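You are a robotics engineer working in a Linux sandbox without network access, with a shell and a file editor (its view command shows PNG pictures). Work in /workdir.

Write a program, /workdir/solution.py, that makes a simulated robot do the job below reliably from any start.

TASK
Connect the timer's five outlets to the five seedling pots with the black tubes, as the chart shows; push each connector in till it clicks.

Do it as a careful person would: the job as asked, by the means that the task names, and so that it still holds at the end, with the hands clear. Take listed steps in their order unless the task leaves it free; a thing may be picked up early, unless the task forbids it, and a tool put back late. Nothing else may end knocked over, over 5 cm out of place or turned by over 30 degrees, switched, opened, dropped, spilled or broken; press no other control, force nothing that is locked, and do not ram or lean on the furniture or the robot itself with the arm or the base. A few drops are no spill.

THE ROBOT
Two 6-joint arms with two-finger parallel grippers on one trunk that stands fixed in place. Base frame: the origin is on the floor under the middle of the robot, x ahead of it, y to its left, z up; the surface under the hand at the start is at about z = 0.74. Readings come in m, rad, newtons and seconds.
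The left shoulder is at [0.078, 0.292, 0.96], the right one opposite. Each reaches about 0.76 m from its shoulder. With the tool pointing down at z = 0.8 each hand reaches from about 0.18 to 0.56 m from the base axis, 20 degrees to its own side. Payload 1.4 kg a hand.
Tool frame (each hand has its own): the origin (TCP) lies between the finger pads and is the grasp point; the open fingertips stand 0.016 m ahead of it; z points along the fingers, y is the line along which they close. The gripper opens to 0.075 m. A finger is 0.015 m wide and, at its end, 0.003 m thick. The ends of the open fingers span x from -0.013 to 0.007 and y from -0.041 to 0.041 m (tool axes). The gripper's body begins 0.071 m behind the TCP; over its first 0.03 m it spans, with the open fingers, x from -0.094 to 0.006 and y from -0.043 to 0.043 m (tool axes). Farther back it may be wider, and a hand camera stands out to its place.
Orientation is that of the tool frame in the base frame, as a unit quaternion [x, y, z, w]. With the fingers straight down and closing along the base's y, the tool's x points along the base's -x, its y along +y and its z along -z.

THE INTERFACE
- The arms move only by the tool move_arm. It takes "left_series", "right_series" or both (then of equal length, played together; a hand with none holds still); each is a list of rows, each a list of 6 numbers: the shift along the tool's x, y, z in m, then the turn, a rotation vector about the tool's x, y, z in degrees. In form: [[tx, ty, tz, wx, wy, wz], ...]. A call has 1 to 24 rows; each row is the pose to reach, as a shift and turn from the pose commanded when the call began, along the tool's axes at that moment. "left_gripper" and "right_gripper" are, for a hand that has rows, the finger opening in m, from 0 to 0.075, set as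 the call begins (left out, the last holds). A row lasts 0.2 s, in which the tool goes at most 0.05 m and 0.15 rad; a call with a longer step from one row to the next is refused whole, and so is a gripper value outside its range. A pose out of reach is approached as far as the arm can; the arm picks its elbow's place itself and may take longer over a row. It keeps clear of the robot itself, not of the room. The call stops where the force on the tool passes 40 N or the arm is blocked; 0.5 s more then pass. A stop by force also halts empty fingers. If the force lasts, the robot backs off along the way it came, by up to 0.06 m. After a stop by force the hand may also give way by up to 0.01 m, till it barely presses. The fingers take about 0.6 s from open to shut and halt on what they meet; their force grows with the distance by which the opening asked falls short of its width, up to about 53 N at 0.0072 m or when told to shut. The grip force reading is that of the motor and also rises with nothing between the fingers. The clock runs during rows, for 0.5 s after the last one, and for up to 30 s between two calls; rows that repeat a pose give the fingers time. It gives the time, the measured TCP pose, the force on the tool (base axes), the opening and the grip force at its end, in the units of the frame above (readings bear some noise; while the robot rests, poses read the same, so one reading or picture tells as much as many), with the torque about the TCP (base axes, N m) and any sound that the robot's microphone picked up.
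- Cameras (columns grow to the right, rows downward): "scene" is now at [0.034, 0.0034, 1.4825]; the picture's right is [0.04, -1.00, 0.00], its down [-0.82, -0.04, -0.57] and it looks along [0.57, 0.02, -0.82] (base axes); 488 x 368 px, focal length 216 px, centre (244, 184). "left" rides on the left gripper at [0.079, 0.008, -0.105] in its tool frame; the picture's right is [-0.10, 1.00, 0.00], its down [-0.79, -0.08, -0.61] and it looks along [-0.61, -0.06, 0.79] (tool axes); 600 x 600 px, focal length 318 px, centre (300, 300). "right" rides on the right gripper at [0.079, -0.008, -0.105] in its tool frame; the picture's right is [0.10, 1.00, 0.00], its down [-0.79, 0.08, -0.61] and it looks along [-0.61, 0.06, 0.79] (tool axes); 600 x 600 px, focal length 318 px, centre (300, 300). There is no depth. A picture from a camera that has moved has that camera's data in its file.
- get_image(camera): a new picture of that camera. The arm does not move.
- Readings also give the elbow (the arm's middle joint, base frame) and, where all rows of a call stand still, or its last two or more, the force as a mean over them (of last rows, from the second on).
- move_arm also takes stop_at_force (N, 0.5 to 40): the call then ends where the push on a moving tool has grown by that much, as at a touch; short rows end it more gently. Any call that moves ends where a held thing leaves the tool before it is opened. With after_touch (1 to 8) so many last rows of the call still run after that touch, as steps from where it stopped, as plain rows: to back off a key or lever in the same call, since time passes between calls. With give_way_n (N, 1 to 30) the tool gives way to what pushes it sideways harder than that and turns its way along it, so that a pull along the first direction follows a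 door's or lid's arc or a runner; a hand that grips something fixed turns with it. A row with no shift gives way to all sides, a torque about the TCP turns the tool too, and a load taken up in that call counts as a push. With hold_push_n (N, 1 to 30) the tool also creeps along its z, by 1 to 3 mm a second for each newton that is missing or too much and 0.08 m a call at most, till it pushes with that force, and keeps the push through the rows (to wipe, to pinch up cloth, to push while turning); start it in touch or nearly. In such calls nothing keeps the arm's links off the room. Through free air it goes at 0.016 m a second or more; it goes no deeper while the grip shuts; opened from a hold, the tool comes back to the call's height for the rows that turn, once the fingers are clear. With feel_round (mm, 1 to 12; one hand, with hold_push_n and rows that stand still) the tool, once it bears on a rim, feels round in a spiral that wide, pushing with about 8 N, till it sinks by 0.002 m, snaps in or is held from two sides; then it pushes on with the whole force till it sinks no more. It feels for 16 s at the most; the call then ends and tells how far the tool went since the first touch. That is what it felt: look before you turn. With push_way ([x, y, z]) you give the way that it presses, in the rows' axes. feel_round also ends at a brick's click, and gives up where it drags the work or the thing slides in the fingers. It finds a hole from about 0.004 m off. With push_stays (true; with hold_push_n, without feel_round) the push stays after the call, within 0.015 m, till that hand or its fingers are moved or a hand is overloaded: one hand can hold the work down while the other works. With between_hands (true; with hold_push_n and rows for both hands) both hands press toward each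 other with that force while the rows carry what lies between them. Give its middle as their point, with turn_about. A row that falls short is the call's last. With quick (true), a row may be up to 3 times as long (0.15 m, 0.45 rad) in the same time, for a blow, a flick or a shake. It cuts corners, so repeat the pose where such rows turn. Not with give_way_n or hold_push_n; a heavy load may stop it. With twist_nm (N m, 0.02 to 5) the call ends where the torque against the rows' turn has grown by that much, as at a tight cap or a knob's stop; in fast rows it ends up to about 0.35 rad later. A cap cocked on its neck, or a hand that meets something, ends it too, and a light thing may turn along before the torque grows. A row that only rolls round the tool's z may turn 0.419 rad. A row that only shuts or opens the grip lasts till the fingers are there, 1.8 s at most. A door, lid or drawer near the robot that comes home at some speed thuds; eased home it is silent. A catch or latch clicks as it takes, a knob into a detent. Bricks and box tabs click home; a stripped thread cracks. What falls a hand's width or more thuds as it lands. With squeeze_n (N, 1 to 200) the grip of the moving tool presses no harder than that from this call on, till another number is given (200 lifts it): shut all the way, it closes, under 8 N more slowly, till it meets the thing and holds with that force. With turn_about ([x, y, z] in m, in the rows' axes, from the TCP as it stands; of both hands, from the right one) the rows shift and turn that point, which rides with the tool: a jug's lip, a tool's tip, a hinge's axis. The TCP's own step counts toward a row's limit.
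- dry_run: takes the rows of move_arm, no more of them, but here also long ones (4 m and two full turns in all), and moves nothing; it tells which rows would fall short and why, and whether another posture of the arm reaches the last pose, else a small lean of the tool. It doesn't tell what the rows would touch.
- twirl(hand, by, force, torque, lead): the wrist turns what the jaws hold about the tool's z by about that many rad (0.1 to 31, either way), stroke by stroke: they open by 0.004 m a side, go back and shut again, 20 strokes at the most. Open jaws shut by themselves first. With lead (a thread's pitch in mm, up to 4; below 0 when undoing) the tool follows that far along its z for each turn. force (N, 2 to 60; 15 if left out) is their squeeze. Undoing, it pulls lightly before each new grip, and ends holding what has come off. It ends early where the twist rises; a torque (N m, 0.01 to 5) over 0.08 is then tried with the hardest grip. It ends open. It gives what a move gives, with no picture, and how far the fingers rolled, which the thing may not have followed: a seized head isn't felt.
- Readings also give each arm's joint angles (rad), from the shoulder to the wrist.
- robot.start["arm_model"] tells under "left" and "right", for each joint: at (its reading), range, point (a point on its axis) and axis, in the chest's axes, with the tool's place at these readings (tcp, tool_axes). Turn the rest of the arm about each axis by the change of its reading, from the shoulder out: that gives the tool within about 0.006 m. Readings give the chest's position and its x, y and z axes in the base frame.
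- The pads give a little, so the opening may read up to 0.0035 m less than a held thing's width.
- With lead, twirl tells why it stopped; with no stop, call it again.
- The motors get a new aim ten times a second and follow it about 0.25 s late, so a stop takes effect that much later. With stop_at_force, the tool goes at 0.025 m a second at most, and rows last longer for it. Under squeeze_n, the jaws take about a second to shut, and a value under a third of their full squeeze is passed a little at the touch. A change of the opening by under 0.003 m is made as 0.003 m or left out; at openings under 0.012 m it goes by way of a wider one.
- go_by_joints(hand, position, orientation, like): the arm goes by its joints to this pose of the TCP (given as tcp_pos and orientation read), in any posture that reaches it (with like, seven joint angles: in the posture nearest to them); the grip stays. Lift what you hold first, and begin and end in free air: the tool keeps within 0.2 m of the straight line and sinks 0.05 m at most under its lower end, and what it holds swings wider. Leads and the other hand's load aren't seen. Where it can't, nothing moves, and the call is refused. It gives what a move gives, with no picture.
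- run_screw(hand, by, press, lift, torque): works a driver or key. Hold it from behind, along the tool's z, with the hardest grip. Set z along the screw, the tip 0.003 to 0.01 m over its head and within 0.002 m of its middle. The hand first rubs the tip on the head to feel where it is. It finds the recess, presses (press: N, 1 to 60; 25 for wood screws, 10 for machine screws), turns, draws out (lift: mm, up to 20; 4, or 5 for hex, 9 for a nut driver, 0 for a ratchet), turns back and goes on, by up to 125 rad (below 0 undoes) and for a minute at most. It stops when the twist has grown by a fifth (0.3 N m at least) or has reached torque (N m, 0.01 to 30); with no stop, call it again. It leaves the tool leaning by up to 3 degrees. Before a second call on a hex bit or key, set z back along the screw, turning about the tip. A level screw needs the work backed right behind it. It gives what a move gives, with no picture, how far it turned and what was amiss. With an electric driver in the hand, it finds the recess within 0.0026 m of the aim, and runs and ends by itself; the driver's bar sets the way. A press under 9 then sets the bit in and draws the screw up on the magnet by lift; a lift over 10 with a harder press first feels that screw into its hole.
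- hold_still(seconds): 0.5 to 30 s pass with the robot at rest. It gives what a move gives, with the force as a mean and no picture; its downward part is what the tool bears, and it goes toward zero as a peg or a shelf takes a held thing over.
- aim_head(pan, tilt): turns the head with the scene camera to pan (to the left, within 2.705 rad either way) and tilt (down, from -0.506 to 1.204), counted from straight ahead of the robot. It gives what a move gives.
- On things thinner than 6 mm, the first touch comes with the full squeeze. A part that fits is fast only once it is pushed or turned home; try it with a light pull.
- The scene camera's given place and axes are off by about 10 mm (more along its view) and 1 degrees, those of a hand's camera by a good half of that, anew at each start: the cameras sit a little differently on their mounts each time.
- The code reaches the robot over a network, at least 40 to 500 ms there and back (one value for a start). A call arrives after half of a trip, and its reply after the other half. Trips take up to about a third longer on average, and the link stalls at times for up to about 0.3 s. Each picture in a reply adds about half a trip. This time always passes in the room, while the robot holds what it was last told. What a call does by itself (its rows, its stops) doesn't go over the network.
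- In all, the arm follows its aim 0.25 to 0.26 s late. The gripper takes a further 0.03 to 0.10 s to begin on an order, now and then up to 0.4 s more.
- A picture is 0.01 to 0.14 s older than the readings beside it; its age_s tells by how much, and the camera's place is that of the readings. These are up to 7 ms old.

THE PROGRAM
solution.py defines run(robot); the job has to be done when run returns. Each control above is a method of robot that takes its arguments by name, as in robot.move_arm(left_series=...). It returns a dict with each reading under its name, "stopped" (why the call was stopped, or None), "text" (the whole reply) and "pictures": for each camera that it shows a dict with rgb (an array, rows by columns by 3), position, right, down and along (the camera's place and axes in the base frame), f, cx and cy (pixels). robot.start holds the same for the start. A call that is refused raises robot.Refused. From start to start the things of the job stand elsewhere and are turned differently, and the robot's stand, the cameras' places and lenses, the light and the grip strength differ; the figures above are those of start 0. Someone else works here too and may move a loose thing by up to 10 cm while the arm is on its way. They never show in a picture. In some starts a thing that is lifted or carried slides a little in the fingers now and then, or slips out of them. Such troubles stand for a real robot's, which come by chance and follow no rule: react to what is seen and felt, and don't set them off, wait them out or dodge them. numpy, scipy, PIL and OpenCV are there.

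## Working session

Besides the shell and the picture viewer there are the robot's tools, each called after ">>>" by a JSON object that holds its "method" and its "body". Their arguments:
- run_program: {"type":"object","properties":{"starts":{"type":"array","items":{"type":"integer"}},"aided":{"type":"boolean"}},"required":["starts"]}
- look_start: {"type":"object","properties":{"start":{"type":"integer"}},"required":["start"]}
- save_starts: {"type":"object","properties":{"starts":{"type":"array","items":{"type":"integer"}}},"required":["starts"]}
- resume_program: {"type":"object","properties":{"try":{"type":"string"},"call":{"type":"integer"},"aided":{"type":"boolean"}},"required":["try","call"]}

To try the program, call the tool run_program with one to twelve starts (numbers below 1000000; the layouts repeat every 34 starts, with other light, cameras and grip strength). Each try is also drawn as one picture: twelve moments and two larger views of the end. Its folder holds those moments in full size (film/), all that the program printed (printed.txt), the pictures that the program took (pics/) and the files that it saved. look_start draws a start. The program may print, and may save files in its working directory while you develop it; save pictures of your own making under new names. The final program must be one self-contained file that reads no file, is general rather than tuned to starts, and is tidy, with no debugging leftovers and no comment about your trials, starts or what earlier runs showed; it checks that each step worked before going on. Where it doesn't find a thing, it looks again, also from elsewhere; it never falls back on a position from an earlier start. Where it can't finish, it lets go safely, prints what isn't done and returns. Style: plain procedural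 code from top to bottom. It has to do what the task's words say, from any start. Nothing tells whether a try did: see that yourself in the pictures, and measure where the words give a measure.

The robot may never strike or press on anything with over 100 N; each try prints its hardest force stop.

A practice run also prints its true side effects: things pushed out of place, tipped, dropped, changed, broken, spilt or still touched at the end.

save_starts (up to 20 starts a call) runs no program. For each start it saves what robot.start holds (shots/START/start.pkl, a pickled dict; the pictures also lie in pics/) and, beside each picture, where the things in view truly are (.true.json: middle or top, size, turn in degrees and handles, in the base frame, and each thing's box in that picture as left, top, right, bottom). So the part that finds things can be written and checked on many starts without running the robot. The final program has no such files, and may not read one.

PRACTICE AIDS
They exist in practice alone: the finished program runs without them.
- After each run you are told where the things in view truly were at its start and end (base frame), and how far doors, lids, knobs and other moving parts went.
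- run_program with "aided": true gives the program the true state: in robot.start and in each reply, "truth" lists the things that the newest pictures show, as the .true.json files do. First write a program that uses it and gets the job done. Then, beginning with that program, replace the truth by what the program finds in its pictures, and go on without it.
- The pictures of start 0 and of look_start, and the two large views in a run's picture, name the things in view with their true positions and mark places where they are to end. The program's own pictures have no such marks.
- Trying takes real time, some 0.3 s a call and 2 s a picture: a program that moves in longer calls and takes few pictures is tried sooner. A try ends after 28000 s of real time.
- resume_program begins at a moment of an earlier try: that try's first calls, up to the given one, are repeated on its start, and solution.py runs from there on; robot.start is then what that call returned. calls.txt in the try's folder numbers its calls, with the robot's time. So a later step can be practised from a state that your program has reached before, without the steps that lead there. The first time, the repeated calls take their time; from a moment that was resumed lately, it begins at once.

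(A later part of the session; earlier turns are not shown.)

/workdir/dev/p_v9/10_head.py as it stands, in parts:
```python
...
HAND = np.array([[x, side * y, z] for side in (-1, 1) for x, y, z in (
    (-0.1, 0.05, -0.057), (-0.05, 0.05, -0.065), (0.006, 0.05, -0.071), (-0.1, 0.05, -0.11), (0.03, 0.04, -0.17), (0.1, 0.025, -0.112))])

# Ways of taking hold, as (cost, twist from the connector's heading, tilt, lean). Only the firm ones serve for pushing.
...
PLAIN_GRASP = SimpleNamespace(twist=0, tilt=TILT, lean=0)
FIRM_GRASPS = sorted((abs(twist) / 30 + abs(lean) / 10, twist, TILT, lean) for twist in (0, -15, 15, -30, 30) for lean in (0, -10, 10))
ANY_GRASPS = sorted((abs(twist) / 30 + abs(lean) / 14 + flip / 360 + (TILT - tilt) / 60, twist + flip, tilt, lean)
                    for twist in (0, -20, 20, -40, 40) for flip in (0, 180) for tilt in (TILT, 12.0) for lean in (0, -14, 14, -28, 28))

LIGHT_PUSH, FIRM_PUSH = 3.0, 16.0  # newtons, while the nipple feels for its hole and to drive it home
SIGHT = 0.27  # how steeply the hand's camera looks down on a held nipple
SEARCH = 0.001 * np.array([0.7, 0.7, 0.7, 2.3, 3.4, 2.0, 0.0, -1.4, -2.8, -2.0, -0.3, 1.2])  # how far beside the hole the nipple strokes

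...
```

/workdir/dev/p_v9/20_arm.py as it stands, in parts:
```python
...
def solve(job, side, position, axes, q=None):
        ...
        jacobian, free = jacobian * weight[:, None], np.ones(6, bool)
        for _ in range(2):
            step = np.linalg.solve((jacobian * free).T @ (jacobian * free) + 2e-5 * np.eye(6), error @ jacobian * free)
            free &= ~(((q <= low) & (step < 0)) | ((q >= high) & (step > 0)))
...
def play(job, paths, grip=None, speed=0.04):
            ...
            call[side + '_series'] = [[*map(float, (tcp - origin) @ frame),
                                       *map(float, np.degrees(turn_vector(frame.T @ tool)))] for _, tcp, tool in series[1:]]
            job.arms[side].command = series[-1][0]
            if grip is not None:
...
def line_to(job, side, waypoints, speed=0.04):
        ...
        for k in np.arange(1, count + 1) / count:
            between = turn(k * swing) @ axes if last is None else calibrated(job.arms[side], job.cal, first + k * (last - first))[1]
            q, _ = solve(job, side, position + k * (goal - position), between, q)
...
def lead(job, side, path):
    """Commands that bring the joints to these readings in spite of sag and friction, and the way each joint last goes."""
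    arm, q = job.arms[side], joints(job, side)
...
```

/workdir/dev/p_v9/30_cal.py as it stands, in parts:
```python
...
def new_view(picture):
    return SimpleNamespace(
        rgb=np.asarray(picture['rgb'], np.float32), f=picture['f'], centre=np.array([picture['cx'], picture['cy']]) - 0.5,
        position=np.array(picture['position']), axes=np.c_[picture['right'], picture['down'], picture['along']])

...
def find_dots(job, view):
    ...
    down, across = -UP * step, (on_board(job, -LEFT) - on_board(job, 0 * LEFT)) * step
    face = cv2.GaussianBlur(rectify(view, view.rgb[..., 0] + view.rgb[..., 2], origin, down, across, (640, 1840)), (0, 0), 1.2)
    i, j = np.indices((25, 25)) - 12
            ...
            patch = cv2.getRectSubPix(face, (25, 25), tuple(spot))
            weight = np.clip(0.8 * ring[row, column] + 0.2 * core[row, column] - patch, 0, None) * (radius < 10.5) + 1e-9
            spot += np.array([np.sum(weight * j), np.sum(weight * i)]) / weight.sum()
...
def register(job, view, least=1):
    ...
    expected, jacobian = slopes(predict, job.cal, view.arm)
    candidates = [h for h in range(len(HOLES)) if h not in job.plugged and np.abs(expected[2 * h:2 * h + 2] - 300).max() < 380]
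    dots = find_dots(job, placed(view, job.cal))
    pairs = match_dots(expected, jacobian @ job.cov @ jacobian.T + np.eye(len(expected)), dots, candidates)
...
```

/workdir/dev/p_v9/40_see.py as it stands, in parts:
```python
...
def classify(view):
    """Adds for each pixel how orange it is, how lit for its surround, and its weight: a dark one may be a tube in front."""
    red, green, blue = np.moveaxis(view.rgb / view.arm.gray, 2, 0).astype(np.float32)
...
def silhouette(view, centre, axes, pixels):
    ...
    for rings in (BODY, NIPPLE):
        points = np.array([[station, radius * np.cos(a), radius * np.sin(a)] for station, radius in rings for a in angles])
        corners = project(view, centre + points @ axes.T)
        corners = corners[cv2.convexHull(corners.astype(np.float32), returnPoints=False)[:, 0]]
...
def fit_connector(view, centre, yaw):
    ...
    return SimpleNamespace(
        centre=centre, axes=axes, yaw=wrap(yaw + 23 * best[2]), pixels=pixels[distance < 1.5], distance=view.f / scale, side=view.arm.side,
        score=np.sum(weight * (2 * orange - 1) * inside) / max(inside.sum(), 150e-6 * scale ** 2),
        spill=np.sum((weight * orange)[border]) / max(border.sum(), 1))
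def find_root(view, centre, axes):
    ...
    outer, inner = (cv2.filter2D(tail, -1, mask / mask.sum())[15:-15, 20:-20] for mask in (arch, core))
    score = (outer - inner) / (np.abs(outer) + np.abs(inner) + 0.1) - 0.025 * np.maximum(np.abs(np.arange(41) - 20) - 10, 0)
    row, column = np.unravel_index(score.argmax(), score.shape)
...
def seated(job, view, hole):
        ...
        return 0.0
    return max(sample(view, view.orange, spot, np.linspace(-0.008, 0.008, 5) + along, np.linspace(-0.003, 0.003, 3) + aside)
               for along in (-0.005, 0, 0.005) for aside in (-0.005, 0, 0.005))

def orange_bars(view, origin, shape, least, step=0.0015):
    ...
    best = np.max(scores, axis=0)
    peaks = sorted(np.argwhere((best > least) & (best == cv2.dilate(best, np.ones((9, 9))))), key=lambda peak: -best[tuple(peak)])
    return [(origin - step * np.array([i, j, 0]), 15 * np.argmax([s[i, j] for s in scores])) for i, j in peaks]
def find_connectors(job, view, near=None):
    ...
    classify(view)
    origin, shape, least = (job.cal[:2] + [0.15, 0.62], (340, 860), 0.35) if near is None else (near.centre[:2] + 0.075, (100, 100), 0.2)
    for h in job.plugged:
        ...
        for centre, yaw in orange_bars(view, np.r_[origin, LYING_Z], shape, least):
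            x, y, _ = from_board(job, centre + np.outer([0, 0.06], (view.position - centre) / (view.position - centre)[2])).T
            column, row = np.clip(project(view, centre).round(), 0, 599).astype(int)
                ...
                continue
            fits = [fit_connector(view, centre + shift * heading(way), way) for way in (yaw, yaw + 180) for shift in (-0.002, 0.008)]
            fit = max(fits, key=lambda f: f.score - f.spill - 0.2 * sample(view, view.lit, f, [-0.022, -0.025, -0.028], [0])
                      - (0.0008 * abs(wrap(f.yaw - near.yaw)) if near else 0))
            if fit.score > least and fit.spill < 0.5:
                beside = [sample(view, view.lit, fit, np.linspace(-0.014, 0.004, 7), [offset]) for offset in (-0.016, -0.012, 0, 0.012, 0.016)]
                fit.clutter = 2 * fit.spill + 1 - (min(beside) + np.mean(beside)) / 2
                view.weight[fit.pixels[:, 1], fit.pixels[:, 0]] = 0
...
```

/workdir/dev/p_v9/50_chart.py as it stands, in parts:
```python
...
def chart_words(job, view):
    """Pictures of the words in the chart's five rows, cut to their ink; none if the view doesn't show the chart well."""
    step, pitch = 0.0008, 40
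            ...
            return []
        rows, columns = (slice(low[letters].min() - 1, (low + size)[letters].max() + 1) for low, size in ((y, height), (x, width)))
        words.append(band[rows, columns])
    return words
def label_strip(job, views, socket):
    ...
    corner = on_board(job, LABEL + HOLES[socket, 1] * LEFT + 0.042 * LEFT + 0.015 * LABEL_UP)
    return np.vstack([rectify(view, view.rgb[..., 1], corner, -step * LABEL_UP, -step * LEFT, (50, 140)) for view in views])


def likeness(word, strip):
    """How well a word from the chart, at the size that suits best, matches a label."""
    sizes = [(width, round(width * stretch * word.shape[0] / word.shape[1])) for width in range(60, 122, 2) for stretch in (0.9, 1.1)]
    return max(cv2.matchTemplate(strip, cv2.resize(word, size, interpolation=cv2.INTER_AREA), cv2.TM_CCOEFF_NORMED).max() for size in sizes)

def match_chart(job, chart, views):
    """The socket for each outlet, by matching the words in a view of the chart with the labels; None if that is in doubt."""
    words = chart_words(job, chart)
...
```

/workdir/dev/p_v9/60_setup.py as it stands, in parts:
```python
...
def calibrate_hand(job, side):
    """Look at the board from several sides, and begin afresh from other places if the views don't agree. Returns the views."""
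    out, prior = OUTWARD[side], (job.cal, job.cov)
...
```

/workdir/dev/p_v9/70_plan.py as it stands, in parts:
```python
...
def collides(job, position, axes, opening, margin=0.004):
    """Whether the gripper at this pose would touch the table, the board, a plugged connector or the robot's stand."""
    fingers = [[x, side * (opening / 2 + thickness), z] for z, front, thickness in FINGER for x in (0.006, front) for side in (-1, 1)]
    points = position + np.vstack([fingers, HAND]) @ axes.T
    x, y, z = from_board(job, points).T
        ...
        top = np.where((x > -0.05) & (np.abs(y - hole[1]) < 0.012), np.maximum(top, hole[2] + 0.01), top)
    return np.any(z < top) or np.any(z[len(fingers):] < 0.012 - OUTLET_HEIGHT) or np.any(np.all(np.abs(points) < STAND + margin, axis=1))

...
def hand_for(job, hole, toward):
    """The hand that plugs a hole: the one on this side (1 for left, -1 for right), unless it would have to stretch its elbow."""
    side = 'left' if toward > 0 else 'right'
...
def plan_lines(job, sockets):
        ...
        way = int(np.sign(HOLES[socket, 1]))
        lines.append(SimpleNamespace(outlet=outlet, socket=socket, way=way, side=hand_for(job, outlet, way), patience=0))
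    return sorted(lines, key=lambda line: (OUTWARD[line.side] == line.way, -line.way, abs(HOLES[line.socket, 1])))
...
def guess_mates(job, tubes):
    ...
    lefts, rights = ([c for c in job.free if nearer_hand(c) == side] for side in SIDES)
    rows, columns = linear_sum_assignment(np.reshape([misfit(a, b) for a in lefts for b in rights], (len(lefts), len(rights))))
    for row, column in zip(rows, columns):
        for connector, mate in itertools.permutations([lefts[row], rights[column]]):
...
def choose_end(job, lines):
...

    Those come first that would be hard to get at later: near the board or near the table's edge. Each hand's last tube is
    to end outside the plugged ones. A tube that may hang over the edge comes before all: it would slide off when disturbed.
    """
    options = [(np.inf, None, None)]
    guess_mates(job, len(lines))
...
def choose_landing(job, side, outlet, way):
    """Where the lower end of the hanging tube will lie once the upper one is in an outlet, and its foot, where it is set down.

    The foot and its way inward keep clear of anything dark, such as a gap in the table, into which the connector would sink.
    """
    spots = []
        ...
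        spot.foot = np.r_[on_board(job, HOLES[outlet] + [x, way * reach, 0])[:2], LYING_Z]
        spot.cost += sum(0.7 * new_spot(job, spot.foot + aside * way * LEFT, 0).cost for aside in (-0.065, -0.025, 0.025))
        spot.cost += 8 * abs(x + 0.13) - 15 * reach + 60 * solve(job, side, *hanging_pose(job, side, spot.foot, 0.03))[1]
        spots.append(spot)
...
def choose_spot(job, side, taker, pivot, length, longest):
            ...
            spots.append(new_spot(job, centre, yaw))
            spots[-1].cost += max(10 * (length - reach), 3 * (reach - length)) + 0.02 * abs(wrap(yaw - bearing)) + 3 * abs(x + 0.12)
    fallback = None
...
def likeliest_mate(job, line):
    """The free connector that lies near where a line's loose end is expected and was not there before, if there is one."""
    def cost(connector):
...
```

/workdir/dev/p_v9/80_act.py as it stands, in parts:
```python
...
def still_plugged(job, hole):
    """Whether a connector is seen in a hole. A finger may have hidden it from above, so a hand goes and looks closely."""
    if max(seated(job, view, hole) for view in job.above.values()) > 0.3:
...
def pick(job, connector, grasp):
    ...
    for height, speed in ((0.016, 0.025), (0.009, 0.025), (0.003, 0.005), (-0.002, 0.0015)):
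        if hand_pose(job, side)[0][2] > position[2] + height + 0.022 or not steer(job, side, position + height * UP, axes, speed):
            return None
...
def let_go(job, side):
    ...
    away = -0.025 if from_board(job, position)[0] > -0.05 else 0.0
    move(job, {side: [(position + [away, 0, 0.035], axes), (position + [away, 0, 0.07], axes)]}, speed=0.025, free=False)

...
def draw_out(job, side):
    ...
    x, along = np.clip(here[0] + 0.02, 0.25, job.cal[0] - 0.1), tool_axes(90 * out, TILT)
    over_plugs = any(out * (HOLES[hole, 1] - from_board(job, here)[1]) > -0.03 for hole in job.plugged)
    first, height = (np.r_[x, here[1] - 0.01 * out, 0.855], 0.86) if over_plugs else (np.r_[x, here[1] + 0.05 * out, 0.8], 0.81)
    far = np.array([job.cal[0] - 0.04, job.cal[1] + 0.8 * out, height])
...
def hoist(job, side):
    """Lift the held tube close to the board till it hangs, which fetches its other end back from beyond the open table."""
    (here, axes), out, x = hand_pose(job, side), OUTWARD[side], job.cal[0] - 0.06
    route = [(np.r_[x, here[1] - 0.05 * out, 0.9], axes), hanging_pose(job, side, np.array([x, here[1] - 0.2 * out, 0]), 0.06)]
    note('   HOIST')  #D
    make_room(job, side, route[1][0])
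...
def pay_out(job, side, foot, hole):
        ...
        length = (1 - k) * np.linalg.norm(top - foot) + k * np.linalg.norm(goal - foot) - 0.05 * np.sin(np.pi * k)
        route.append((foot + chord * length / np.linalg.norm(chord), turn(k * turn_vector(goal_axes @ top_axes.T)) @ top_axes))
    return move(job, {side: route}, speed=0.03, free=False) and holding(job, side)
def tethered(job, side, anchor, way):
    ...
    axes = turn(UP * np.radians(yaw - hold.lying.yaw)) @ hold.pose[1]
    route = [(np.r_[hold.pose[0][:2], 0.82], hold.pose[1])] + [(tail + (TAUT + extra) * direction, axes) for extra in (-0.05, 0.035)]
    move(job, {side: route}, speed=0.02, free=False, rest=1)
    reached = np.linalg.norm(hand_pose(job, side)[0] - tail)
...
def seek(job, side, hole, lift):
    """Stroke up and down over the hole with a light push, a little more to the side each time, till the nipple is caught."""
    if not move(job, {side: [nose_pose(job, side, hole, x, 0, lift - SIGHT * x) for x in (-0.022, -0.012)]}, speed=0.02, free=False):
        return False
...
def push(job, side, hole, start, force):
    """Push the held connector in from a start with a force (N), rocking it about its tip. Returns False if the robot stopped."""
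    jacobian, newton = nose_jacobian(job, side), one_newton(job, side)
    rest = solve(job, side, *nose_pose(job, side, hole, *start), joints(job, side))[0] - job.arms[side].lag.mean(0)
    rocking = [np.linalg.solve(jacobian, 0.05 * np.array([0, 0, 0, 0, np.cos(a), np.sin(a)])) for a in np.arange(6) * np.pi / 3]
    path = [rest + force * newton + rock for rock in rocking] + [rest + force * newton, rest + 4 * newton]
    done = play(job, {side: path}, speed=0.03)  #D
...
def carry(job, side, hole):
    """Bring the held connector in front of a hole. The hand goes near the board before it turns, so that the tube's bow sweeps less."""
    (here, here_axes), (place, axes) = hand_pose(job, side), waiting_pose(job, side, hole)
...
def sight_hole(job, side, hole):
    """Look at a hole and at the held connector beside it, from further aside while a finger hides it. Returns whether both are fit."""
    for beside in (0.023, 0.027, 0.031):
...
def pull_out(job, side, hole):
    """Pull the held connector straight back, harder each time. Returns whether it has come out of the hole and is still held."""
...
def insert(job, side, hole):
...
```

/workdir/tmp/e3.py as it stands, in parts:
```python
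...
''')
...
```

```bash
cd /workdir && cat > tmp/wrap.py <<'EOF'
import sys; sys.path.insert(0,'dev')
from ed import sub
f='10_head.py'
sub(f,"""(0.006, 0.05, -0.071), (-0.1, 0.05, -0.11), (0.03""","""(0.006, 0.05, -0.071),
    (-0.1, 0.05, -0.11), (0.03""")
sub(f,"""twist, TILT, lean) for twist in (0, -15""","""twist, TILT, lean)
                     for twist in (0, -15""")
sub(f,"""for flip in (0, 180) for tilt in""","""for flip in (0, 180)
                    for tilt in""")
sub(f,"""SEARCH = 0.001 * np.array([0.7, 0.7, 0.7, 2.3, 3.4, 2.0, 0.0, -1.4, -2.8, -2.0, -0.3, 1.2])  # how far beside the hole the nipple strokes""",
"""SEARCH = 0.001 * np.array([0.7, 0.7, 0.7, 2.3, 3.4, 2.0, 0.0, -1.4, -2.8, -2.0, -0.3, 1.2])  # strokes beside the hole""")
f='20_arm.py'
sub(f,"""*map(float, np.degrees(turn_vector(frame.T @ tool)))] for _, tcp, tool in series[1:]]""","""*map(float, np.degrees(turn_vector(frame.T @ tool)))]
                                      for _, tcp, tool in series[1:]]""")
sub(f,"""            between = turn(k * swing) @ axes if last is None else calibrated(job.arms[side], job.cal, first + k * (last - first))[1]""",
"""            between = (turn(k * swing) @ axes if last is None
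                       else calibrated(job.arms[side], job.cal, first + k * (last - first))[1])""")
sub(f,"Commands that bring the joints to these readings in spite of sag and friction, and the way each joint last goes.","Commands that bring the joints to these readings despite sag and friction, and the way each joint last goes.")
f='30_cal.py'
sub(f,"""f=picture['f'], centre=np.array([picture['cx'], picture['cy']]) - 0.5,""","""f=picture['f'],
        centre=np.array([picture['cx'], picture['cy']]) - 0.5,""")
sub(f,"""    face = cv2.GaussianBlur(rectify(view, view.rgb[..., 0] + view.rgb[..., 2], origin, down, across, (640, 1840)), (0, 0), 1.2)""",
"""    face = rectify(view, view.rgb[..., 0] + view.rgb[..., 2], origin, down, across, (640, 1840))
    face = cv2.GaussianBlur(face, (0, 0), 1.2)""")
sub(f,"""            weight = np.clip(0.8 * ring[row, column] + 0.2 * core[row, column] - patch, 0, None) * (radius < 10.5) + 1e-9""",
"""            level = 0.8 * ring[row, column] + 0.2 * core[row, column]
            weight = np.clip(level - patch, 0, None) * (radius < 10.5) + 1e-9""")
sub(f,"""    candidates = [h for h in range(len(HOLES)) if h not in job.plugged and""","""    candidates = [h for h in range(len(HOLES))
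                  if h not in job.plugged and""")
f='40_see.py'
sub(f,"Adds for each pixel how orange it is, how lit for its surround, and its weight: a dark one may be a tube in front.","Adds for each pixel how orange it is, how lit for its surround, and its weight: a dark one may be a tube.")
sub(f,"""radius * np.sin(a)] for station, radius in rings""","""radius * np.sin(a)]
                           for station, radius in rings""")
sub(f,"""pixels=pixels[distance < 1.5], distance=view.f / scale, side=view.arm.side,""","""pixels=pixels[distance < 1.5],
        distance=view.f / scale, side=view.arm.side,""")
sub(f,"""    score = (outer - inner) / (np.abs(outer) + np.abs(inner) + 0.1) - 0.025 * np.maximum(np.abs(np.arange(41) - 20) - 10, 0)""",
"""    off_middle = np.maximum(np.abs(np.arange(41) - 20) - 10, 0)
    score = (outer - inner) / (np.abs(outer) + np.abs(inner) + 0.1) - 0.025 * off_middle""")
sub(f,"""    return max(sample(view, view.orange, spot, np.linspace(-0.008, 0.008, 5) + along, np.linspace(-0.003, 0.003, 3) + aside)
""","""    stations, offsets = np.linspace(-0.008, 0.008, 5), np.linspace(-0.003, 0.003, 3)
    return max(sample(view, view.orange, spot, stations + along, offsets + aside)
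""")
sub(f,"""    peaks = sorted(np.argwhere((best > least) & (best == cv2.dilate(best, np.ones((9, 9))))), key=lambda peak: -best[tuple(peak)])""",
"""    peaks = np.argwhere((best > least) & (best == cv2.dilate(best, np.ones((9, 9)))))
    peaks = sorted(peaks, key=lambda peak: -best[tuple(peak)])""")
sub(f,"""    origin, shape, least = (job.cal[:2] + [0.15, 0.62], (340, 860), 0.35) if near is None else (near.centre[:2] + 0.075, (100, 100), 0.2)""",
"""    if near is None:
        origin, shape, least = job.cal[:2] + [0.15, 0.62], (340, 860), 0.35
    else:
        origin, shape, least = near.centre[:2] + 0.075, (100, 100), 0.2""")
sub(f,"""            x, y, _ = from_board(job, centre + np.outer([0, 0.06], (view.position - centre) / (view.position - centre)[2])).T""",
"""            ray = view.position - centre
            x, y, _ = from_board(job, centre + np.outer([0, 0.06], ray / ray[2])).T""")
sub(f,"""heading(way), way) for way in (yaw""","""heading(way), way)
                    for way in (yaw""")
sub(f,"""key=lambda f: f.score - f.spill - 0.2 * sample""","""key=lambda f: f.score - f.spill
                      - 0.2 * sample""")
sub(f,"""[offset]) for offset in (-0.016""","""[offset])
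                          for offset in (-0.016""")
f='50_chart.py'
sub(f,"Pictures of the words in the chart's five rows, cut to their ink; none if the view doesn't show the chart well.","Pictures of the words in the chart's five rows, cut to their ink; none if the view doesn't show them well.")
sub(f,""".max() + 1) for low, size in""",""".max() + 1)
                         for low, size in""")
sub(f,"""(50, 140)) for view in views])""","""(50, 140))
                      for view in views])""")
sub(f,"""word.shape[1])) for width in""","""word.shape[1]))
             for width in""")
sub(f,"""    return max(cv2.matchTemplate(strip, cv2.resize(word, size, interpolation=cv2.INTER_AREA), cv2.TM_CCOEFF_NORMED).max() for size in sizes)""",
"""    scaled = [cv2.resize(word, size, interpolation=cv2.INTER_AREA) for size in sizes]
    return max(cv2.matchTemplate(strip, template, cv2.TM_CCOEFF_NORMED).max() for template in scaled)""")
sub(f,"The socket for each outlet, by matching the words in a view of the chart with the labels; None if that is in doubt.","The socket for each outlet, by matching the chart's words with the labels; None if that is in doubt.")
f='60_setup.py'
sub(f,"Look at the board from several sides, and begin afresh from other places if the views don't agree. Returns the views.","Look at the board from several sides, and afresh from others if the views don't agree. Returns the views.")
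f='70_plan.py'
sub(f,"""thickness), z] for z, front""","""thickness), z]
               for z, front""")
sub(f,"""    return np.any(z < top) or np.any(z[len(fingers):] < 0.012 - OUTLET_HEIGHT) or np.any(np.all(np.abs(points) < STAND + margin, axis=1))""",
"""    return (np.any(z < top) or np.any(z[len(fingers):] < 0.012 - OUTLET_HEIGHT)
            or np.any(np.all(np.abs(points) < STAND + margin, axis=1)))""")
sub(f,"The hand that plugs a hole: the one on this side (1 for left, -1 for right), unless it would have to stretch its elbow.","The hand that plugs a hole: the one on this side (1 left, -1 right), unless it has to stretch its elbow.")
sub(f,"""        lines.append(SimpleNamespace(outlet=outlet, socket=socket, way=way, side=hand_for(job, outlet, way), patience=0))""",
"""        side = hand_for(job, outlet, way)
        lines.append(SimpleNamespace(outlet=outlet, socket=socket, way=way, side=side, patience=0))""")
sub(f,"""    rows, columns = linear_sum_assignment(np.reshape([misfit(a, b) for a in lefts for b in rights], (len(lefts), len(rights))))
    for row, column in zip(rows, columns):""","""    misfits = np.reshape([misfit(a, b) for a in lefts for b in rights], (len(lefts), len(rights)))
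    for row, column in zip(*linear_sum_assignment(misfits)):""")
sub(f,"""    Those come first that would be hard to get at later: near the board or near the table's edge. Each hand's last tube is
    to end outside the plugged ones. A tube that may hang over the edge comes before all: it would slide off when disturbed.
""","""    Those come first that would be hard to get at later: near the board or near the table's edge. Each hand's last
    tube is to end outside the plugged ones. A tube that may hang over the edge comes before all: it would slide off
    when disturbed.
""")
sub(f,"""Where the lower end of the hanging tube will lie once the upper one is in an outlet, and its foot, where it is set down.

    The foot and its way inward keep clear of anything dark, such as a gap in the table, into which the connector would sink.
""","""Where the lower end of the hanging tube will lie once the upper one is in an outlet.

    It is set down at the spot's foot. The foot and its way inward keep clear of anything dark, such as a gap in the
    table, into which the connector would sink.
""")
sub(f,"""LEFT, 0).cost for aside in (-0.065""","""LEFT, 0).cost
                         for aside in (-0.065""")
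sub(f,"""        spot.cost += 8 * abs(x + 0.13) - 15 * reach + 60 * solve(job, side, *hanging_pose(job, side, spot.foot, 0.03))[1]""",
"""        miss = solve(job, side, *hanging_pose(job, side, spot.foot, 0.03))[1]
        spot.cost += 8 * abs(x + 0.13) - 15 * reach + 60 * miss""")
sub(f,"""            spots[-1].cost += max(10 * (length - reach), 3 * (reach - length)) + 0.02 * abs(wrap(yaw - bearing)) + 3 * abs(x + 0.12)""",
"""            slack = max(10 * (length - reach), 3 * (reach - length))
            spots[-1].cost += slack + 0.02 * abs(wrap(yaw - bearing)) + 3 * abs(x + 0.12)""")
sub(f,"The free connector that lies near where a line's loose end is expected and was not there before, if there is one.","The free connector that lies near where a line's loose end is expected and was not there before, if any.")
f='80_act.py'
sub(f,"Whether a connector is seen in a hole. A finger may have hidden it from above, so a hand goes and looks closely.","Whether a connector is seen in a hole. A finger may have hidden it from above, so a hand looks closely too.")
sub(f,"""    for _ in range(2):
        if move(job, {side: overhead""","""    for _ in range(2):  # a second time if the arms got in each other's way
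        if move(job, {side: overhead""")
sub(f,"""        if hand_pose(job, side)[0][2] > position[2] + height + 0.022 or not steer(job, side, position + height * UP, axes, speed):""",
"""        held_up = hand_pose(job, side)[0][2] > position[2] + height + 0.022
        if held_up or not steer(job, side, position + height * UP, axes, speed):""")
sub(f,"""    move(job, {side: [(position + [away, 0, 0.035], axes), (position + [away, 0, 0.07], axes)]}, speed=0.025, free=False)""",
"""    move(job, {side: [(position + [away, 0, height], axes) for height in (0.035, 0.07)]}, speed=0.025, free=False)""")
sub(f,"""    over_plugs = any(out * (HOLES[hole, 1] - from_board(job, here)[1]) > -0.03 for hole in job.plugged)
    first, height = (np.r_[x, here[1] - 0.01 * out, 0.855], 0.86) if over_plugs else (np.r_[x, here[1] + 0.05 * out, 0.8], 0.81)""",
"""    if any(out * (HOLES[hole, 1] - from_board(job, here)[1]) > -0.03 for hole in job.plugged):
        first, height = np.r_[x, here[1] - 0.01 * out, 0.855], 0.86  # over the plugged tubes
    else:
        first, height = np.r_[x, here[1] + 0.05 * out, 0.8], 0.81""")
sub(f,"Lift the held tube close to the board till it hangs, which fetches its other end back from beyond the open table.","Lift the held tube close to the board till it hangs, which fetches its other end back from out of sight.")
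sub(f,"""0.9], axes), hanging_pose(job, side, np.array([x""","""0.9], axes),
             hanging_pose(job, side, np.array([x""")
sub(f,"""        route.append((foot + chord * length / np.linalg.norm(chord), turn(k * turn_vector(goal_axes @ top_axes.T)) @ top_axes))""",
"""        axes = turn(k * turn_vector(goal_axes @ top_axes.T)) @ top_axes
        route.append((foot + chord * length / np.linalg.norm(chord), axes))""")
sub(f,"""    route = [(np.r_[hold.pose[0][:2], 0.82], hold.pose[1])] + [(tail""","""    route = [(np.r_[hold.pose[0][:2], 0.82], hold.pose[1])]
    route += [(tail""")
sub(f,"Stroke up and down over the hole with a light push, a little more to the side each time, till the nipple is caught.","Stroke up and down over the hole with a light push, a little more aside each time, till the nipple is caught.")
sub(f,"""    if not move(job, {side: [nose_pose(job, side, hole, x, 0, lift - SIGHT * x) for x in (-0.022, -0.012)]}, speed=0.02, free=False):""",
"""    approach = [nose_pose(job, side, hole, x, 0, lift - SIGHT * x) for x in (-0.022, -0.012)]
    if not move(job, {side: approach}, speed=0.02, free=False):""")
sub(f,"Push the held connector in from a start with a force (N), rocking it about its tip. Returns False if the robot stopped.","Push the held connector in from a start with a force (N), rocking it about its tip. Returns False on a stop.")
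sub(f,"""np.sin(a)])) for a in np.arange(6)""","""np.sin(a)]))
               for a in np.arange(6)""")
sub(f,"""Bring the held connector in front of a hole. The hand goes near the board before it turns, so that the tube's bow sweeps less.""",
"""Bring the held connector in front of a hole. The hand nears the board before it turns, so the tube sweeps less.""")
sub(f,'''Look at a hole and at the held connector beside it, from further aside while a finger hides it. Returns whether both are fit."""''',
'''Look at a hole and at the held connector beside it, from further aside while a finger hides the hole.

    Returns whether the hole was seen and the connector sits well.
    """''')
sub(f,"Pull the held connector straight back, harder each time. Returns whether it has come out of the hole and is still held.","Pull the held connector straight back, harder each time. Returns whether it has come out and is still held.")
sub(f,"""        move(job, {side: [nose_pose(job, side, hole, -0.022, *nose_place(job, side, hole)[1:])]}, speed=0.01, free=False)""",
"""        back = nose_pose(job, side, hole, -0.022, *nose_place(job, side, hole)[1:])
        move(job, {side: [back]}, speed=0.01, free=False)""")
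sub(f,"""np.array([-0.4, 0, 1]), axes) for height in""","""np.array([-0.4, 0, 1]), axes)
                              for height in""")
sub(f,"""    ahead, tip = (position - hand_pose(job, side)[0])[0], (on_board(job, HOLES[hole] + 0.009 * FORWARD) - position) @ axes""",
"""    ahead = (position - hand_pose(job, side)[0])[0]
    tip = (on_board(job, HOLES[hole] + 0.009 * FORWARD) - position) @ axes""")
sub(f,"""    return move(job, {side: [nose_pose(job, side, hole, -0.036, 0, 0.02)]}, speed=0.02, free=False) and holding(job, side)""",
"""    clear = nose_pose(job, side, hole, -0.036, 0, 0.02)
    return move(job, {side: [clear]}, speed=0.02, free=False) and holding(job, side)""")
f='90_main.py'
sub(f,"Draw the held tube out, lay it afresh on top of the others, and plug the held end into the outlet of one of these lines.","Draw the held tube out, lay it afresh on the others, and plug its held end into the outlet of one of the lines.")
sub(f,"Push the connectors home once more, since a pull on a tube can leave one standing proud. Returns whether all were pushed.","Push the connectors home once more, as a pull on a tube can leave one proud. Returns whether all were pushed.")
sub(f,"""        print('Not finished: %s. Outlets not connected: %s' % (reason, [k + 1 for k in range(5) if k not in done] or 'none'))""",
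"""        missing = [outlet + 1 for outlet in range(5) if outlet not in done]
        print('Not finished: %s. Outlets not connected: %s' % (reason, missing or 'none'))""")
EOF
python3 tmp/wrap.py && python3 dev/build.py final && python3 tmp/lint.py; for f in dev/p/*.py; do awk -v f=$f 'length>120 && !/#D$/ {print f":"NR": "length": "$0}' $f; done
python3 - <<'EOF'
import ast,difflib
def norm(p):
    t=ast.parse(open(p).read())
    for n in ast.walk(t):
        if isinstance(n,(ast.FunctionDef,ast.Module,ast.ClassDef)) and n.body and isinstance(n.body[0],ast.Expr) and isinstance(n.body[0].value,ast.Constant): n.body=n.body[1:] or [ast.Pass()]
    return ast.unparse(t).splitlines()
print('\n'.join(l for l in difflib.unified_diff(norm('/workdir/tmp/before_wrap.py'),norm('/workdir/solution.py'),lineterm='',n=0) if not l.startswith('@@')))
EOF
```

```text
1430 lines
unused top set()
longest 121
dev/p/80_act.py:311: 121:     """Bring the held connector in front of a hole. The hand nears the board before it turns, so the tube sweeps less."""
dev/p/90_main.py:4: 121:     """Draw the held tube out, lay it afresh on the others, and plug its held end into the outlet of one of the lines."""
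--- 
+++ 
-    face = cv2.GaussianBlur(rectify(view, view.rgb[..., 0] + view.rgb[..., 2], origin, down, across, (640, 1840)), (0, 0), 1.2)
+    face = rectify(view, view.rgb[..., 0] + view.rgb[..., 2], origin, down, across, (640, 1840))
+    face = cv2.GaussianBlur(face, (0, 0), 1.2)
-            weight = np.clip(0.8 * ring[row, column] + 0.2 * core[row, column] - patch, 0, None) * (radius < 10.5) + 1e-09
+            level = 0.8 * ring[row, column] + 0.2 * core[row, column]
+            weight = np.clip(level - patch, 0, None) * (radius < 10.5) + 1e-09
-    score = (outer - inner) / (np.abs(outer) + np.abs(inner) + 0.1) - 0.025 * np.maximum(np.abs(np.arange(41) - 20) - 10, 0)
+    off_middle = np.maximum(np.abs(np.arange(41) - 20) - 10, 0)
+    score = (outer - inner) / (np.abs(outer) + np.abs(inner) + 0.1) - 0.025 * off_middle
-    return max((sample(view, view.orange, spot, np.linspace(-0.008, 0.008, 5) + along, np.linspace(-0.003, 0.003, 3) + aside) for along in (-0.005, 0, 0.005) for aside in (-0.005, 0, 0.005)))
+    stations, offsets = (np.linspace(-0.008, 0.008, 5), np.linspace(-0.003, 0.003, 3))
+    return max((sample(view, view.orange, spot, stations + along, offsets + aside) for along in (-0.005, 0, 0.005) for aside in (-0.005, 0, 0.005)))
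-    peaks = sorted(np.argwhere((best > least) & (best == cv2.dilate(best, np.ones((9, 9))))), key=lambda peak: -best[tuple(peak)])
+    peaks = np.argwhere((best > least) & (best == cv2.dilate(best, np.ones((9, 9)))))
+    peaks = sorted(peaks, key=lambda peak: -best[tuple(peak)])
-    origin, shape, least = (job.cal[:2] + [0.15, 0.62], (340, 860), 0.35) if near is None else (near.centre[:2] + 0.075, (100, 100), 0.2)
+    if near is None:
+        origin, shape, least = (job.cal[:2] + [0.15, 0.62], (340, 860), 0.35)
+    else:
+        origin, shape, least = (near.centre[:2] + 0.075, (100, 100), 0.2)
-            x, y, _ = from_board(job, centre + np.outer([0, 0.06], (view.position - centre) / (view.position - centre)[2])).T
+            ray = view.position - centre
+            x, y, _ = from_board(job, centre + np.outer([0, 0.06], ray / ray[2])).T
-    return max((cv2.matchTemplate(strip, cv2.resize(word, size, interpolation=cv2.INTER_AREA), cv2.TM_CCOEFF_NORMED).max() for size in sizes))
+    scaled = [cv2.resize(word, size, interpolation=cv2.INTER_AREA) for size in sizes]
+    return max((cv2.matchTemplate(strip, template, cv2.TM_CCOEFF_NORMED).max() for template in scaled))
-        lines.append(SimpleNamespace(outlet=outlet, socket=socket, way=way, side=hand_for(job, outlet, way), patience=0))
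+        side = hand_for(job, outlet, way)
+        lines.append(SimpleNamespace(outlet=outlet, socket=socket, way=way, side=side, patience=0))
-    rows, columns = linear_sum_assignment(np.reshape([misfit(a, b) for a in lefts for b in rights], (len(lefts), len(rights))))
-    for row, column in zip(rows, columns):
+    misfits = np.reshape([misfit(a, b) for a in lefts for b in rights], (len(lefts), len(rights)))
+    for row, column in zip(*linear_sum_assignment(misfits)):
-        spot.cost += 8 * abs(x + 0.13) - 15 * reach + 60 * solve(job, side, *hanging_pose(job, side, spot.foot, 0.03))[1]
+        miss = solve(job, side, *hanging_pose(job, side, spot.foot, 0.03))[1]
+        spot.cost += 8 * abs(x + 0.13) - 15 * reach + 60 * miss
-            spots[-1].cost += max(10 * (length - reach), 3 * (reach - length)) + 0.02 * abs(wrap(yaw - bearing)) + 3 * abs(x + 0.12)
+            slack = max(10 * (length - reach), 3 * (reach - length))
+            spots[-1].cost += slack + 0.02 * abs(wrap(yaw - bearing)) + 3 * abs(x + 0.12)
-        if hand_pose(job, side)[0][2] > position[2] + height + 0.022 or not steer(job, side, position + height * UP, axes, speed):
+        held_up = hand_pose(job, side)[0][2] > position[2] + height + 0.022
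+        if held_up or not steer(job, side, position + height * UP, axes, speed):
-    move(job, {side: [(position + [away, 0, 0.035], axes), (position + [away, 0, 0.07], axes)]}, speed=0.025, free=False)
+    move(job, {side: [(position + [away, 0, height], axes) for height in (0.035, 0.07)]}, speed=0.025, free=False)
-    over_plugs = any((out * (HOLES[hole, 1] - from_board(job, here)[1]) > -0.03 for hole in job.plugged))
-    first, height = (np.r_[x, here[1] - 0.01 * out, 0.855], 0.86) if over_plugs else (np.r_[x, here[1] + 0.05 * out, 0.8], 0.81)
+    if any((out * (HOLES[hole, 1] - from_board(job, here)[1]) > -0.03 for hole in job.plugged)):
+        first, height = (np.r_[x, here[1] - 0.01 * out, 0.855], 0.86)
+    else:
+        first, height = (np.r_[x, here[1] + 0.05 * out, 0.8], 0.81)
-        route.append((foot + chord * length / np.linalg.norm(chord), turn(k * turn_vector(goal_axes @ top_axes.T)) @ top_axes))
+        axes = turn(k * turn_vector(goal_axes @ top_axes.T)) @ top_axes
+        route.append((foot + chord * length / np.linalg.norm(chord), axes))
-    route = [(np.r_[hold.pose[0][:2], 0.82], hold.pose[1])] + [(tail + (TAUT + extra) * direction, axes) for extra in (-0.05, 0.035)]
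+    route = [(np.r_[hold.pose[0][:2], 0.82], hold.pose[1])]
+    route += [(tail + (TAUT + extra) * direction, axes) for extra in (-0.05, 0.035)]
-    if not move(job, {side: [nose_pose(job, side, hole, x, 0, lift - SIGHT * x) for x in (-0.022, -0.012)]}, speed=0.02, free=False):
+    approach = [nose_pose(job, side, hole, x, 0, lift - SIGHT * x) for x in (-0.022, -0.012)]
+    if not move(job, {side: approach}, speed=0.02, free=False):
-        move(job, {side: [nose_pose(job, side, hole, -0.022, *nose_place(job, side, hole)[1:])]}, speed=0.01, free=False)
+        back = nose_pose(job, side, hole, -0.022, *nose_place(job, side, hole)[1:])
+        move(job, {side: [back]}, speed=0.01, free=False)
-    ahead, tip = ((position - hand_pose(job, side)[0])[0], (on_board(job, HOLES[hole] + 0.009 * FORWARD) - position) @ axes)
+    ahead = (position - hand_pose(job, side)[0])[0]
+    tip = (on_board(job, HOLES[hole] + 0.009 * FORWARD) - position) @ axes
-    return move(job, {side: [nose_pose(job, side, hole, -0.036, 0, 0.02)]}, speed=0.02, free=False) and holding(job, side)
+    clear = nose_pose(job, side, hole, -0.036, 0, 0.02)
+    return move(job, {side: [clear]}, speed=0.02, free=False) and holding(job, side)
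-        print('Not finished: %s. Outlets not connected: %s' % (reason, [k + 1 for k in range(5) if k not in done] or 'none'))
+        missing = [outlet + 1 for outlet in range(5) if outlet not in done]
+        print('Not finished: %s. Outlets not connected: %s' % (reason, missing or 'none'))
```

```bash
cd /workdir && python3 - <<'EOF'
import sys; sys.path.insert(0,'dev')
from ed import sub
sub('80_act.py',"Bring the held connector in front of a hole. The hand nears the board before it turns, so the tube sweeps less.","Bring the held connector before a hole. The hand nears the board before it turns, so the tube sweeps less.")
sub('90_main.py',"Draw the held tube out, lay it afresh on the others, and plug its held end into the outlet of one of the lines.","Draw the held tube out, lay it afresh on top, and plug its held end into the outlet of one of these lines.")
EOF
python3 dev/build.py final && python3 tmp/lint.py && cp solution.py tmp/final_v10.py && cp -r dev/p dev/p_v10 && python3 dev/build.py
```

```text
1430 lines
unused top set()
longest 120
1487 lines
```

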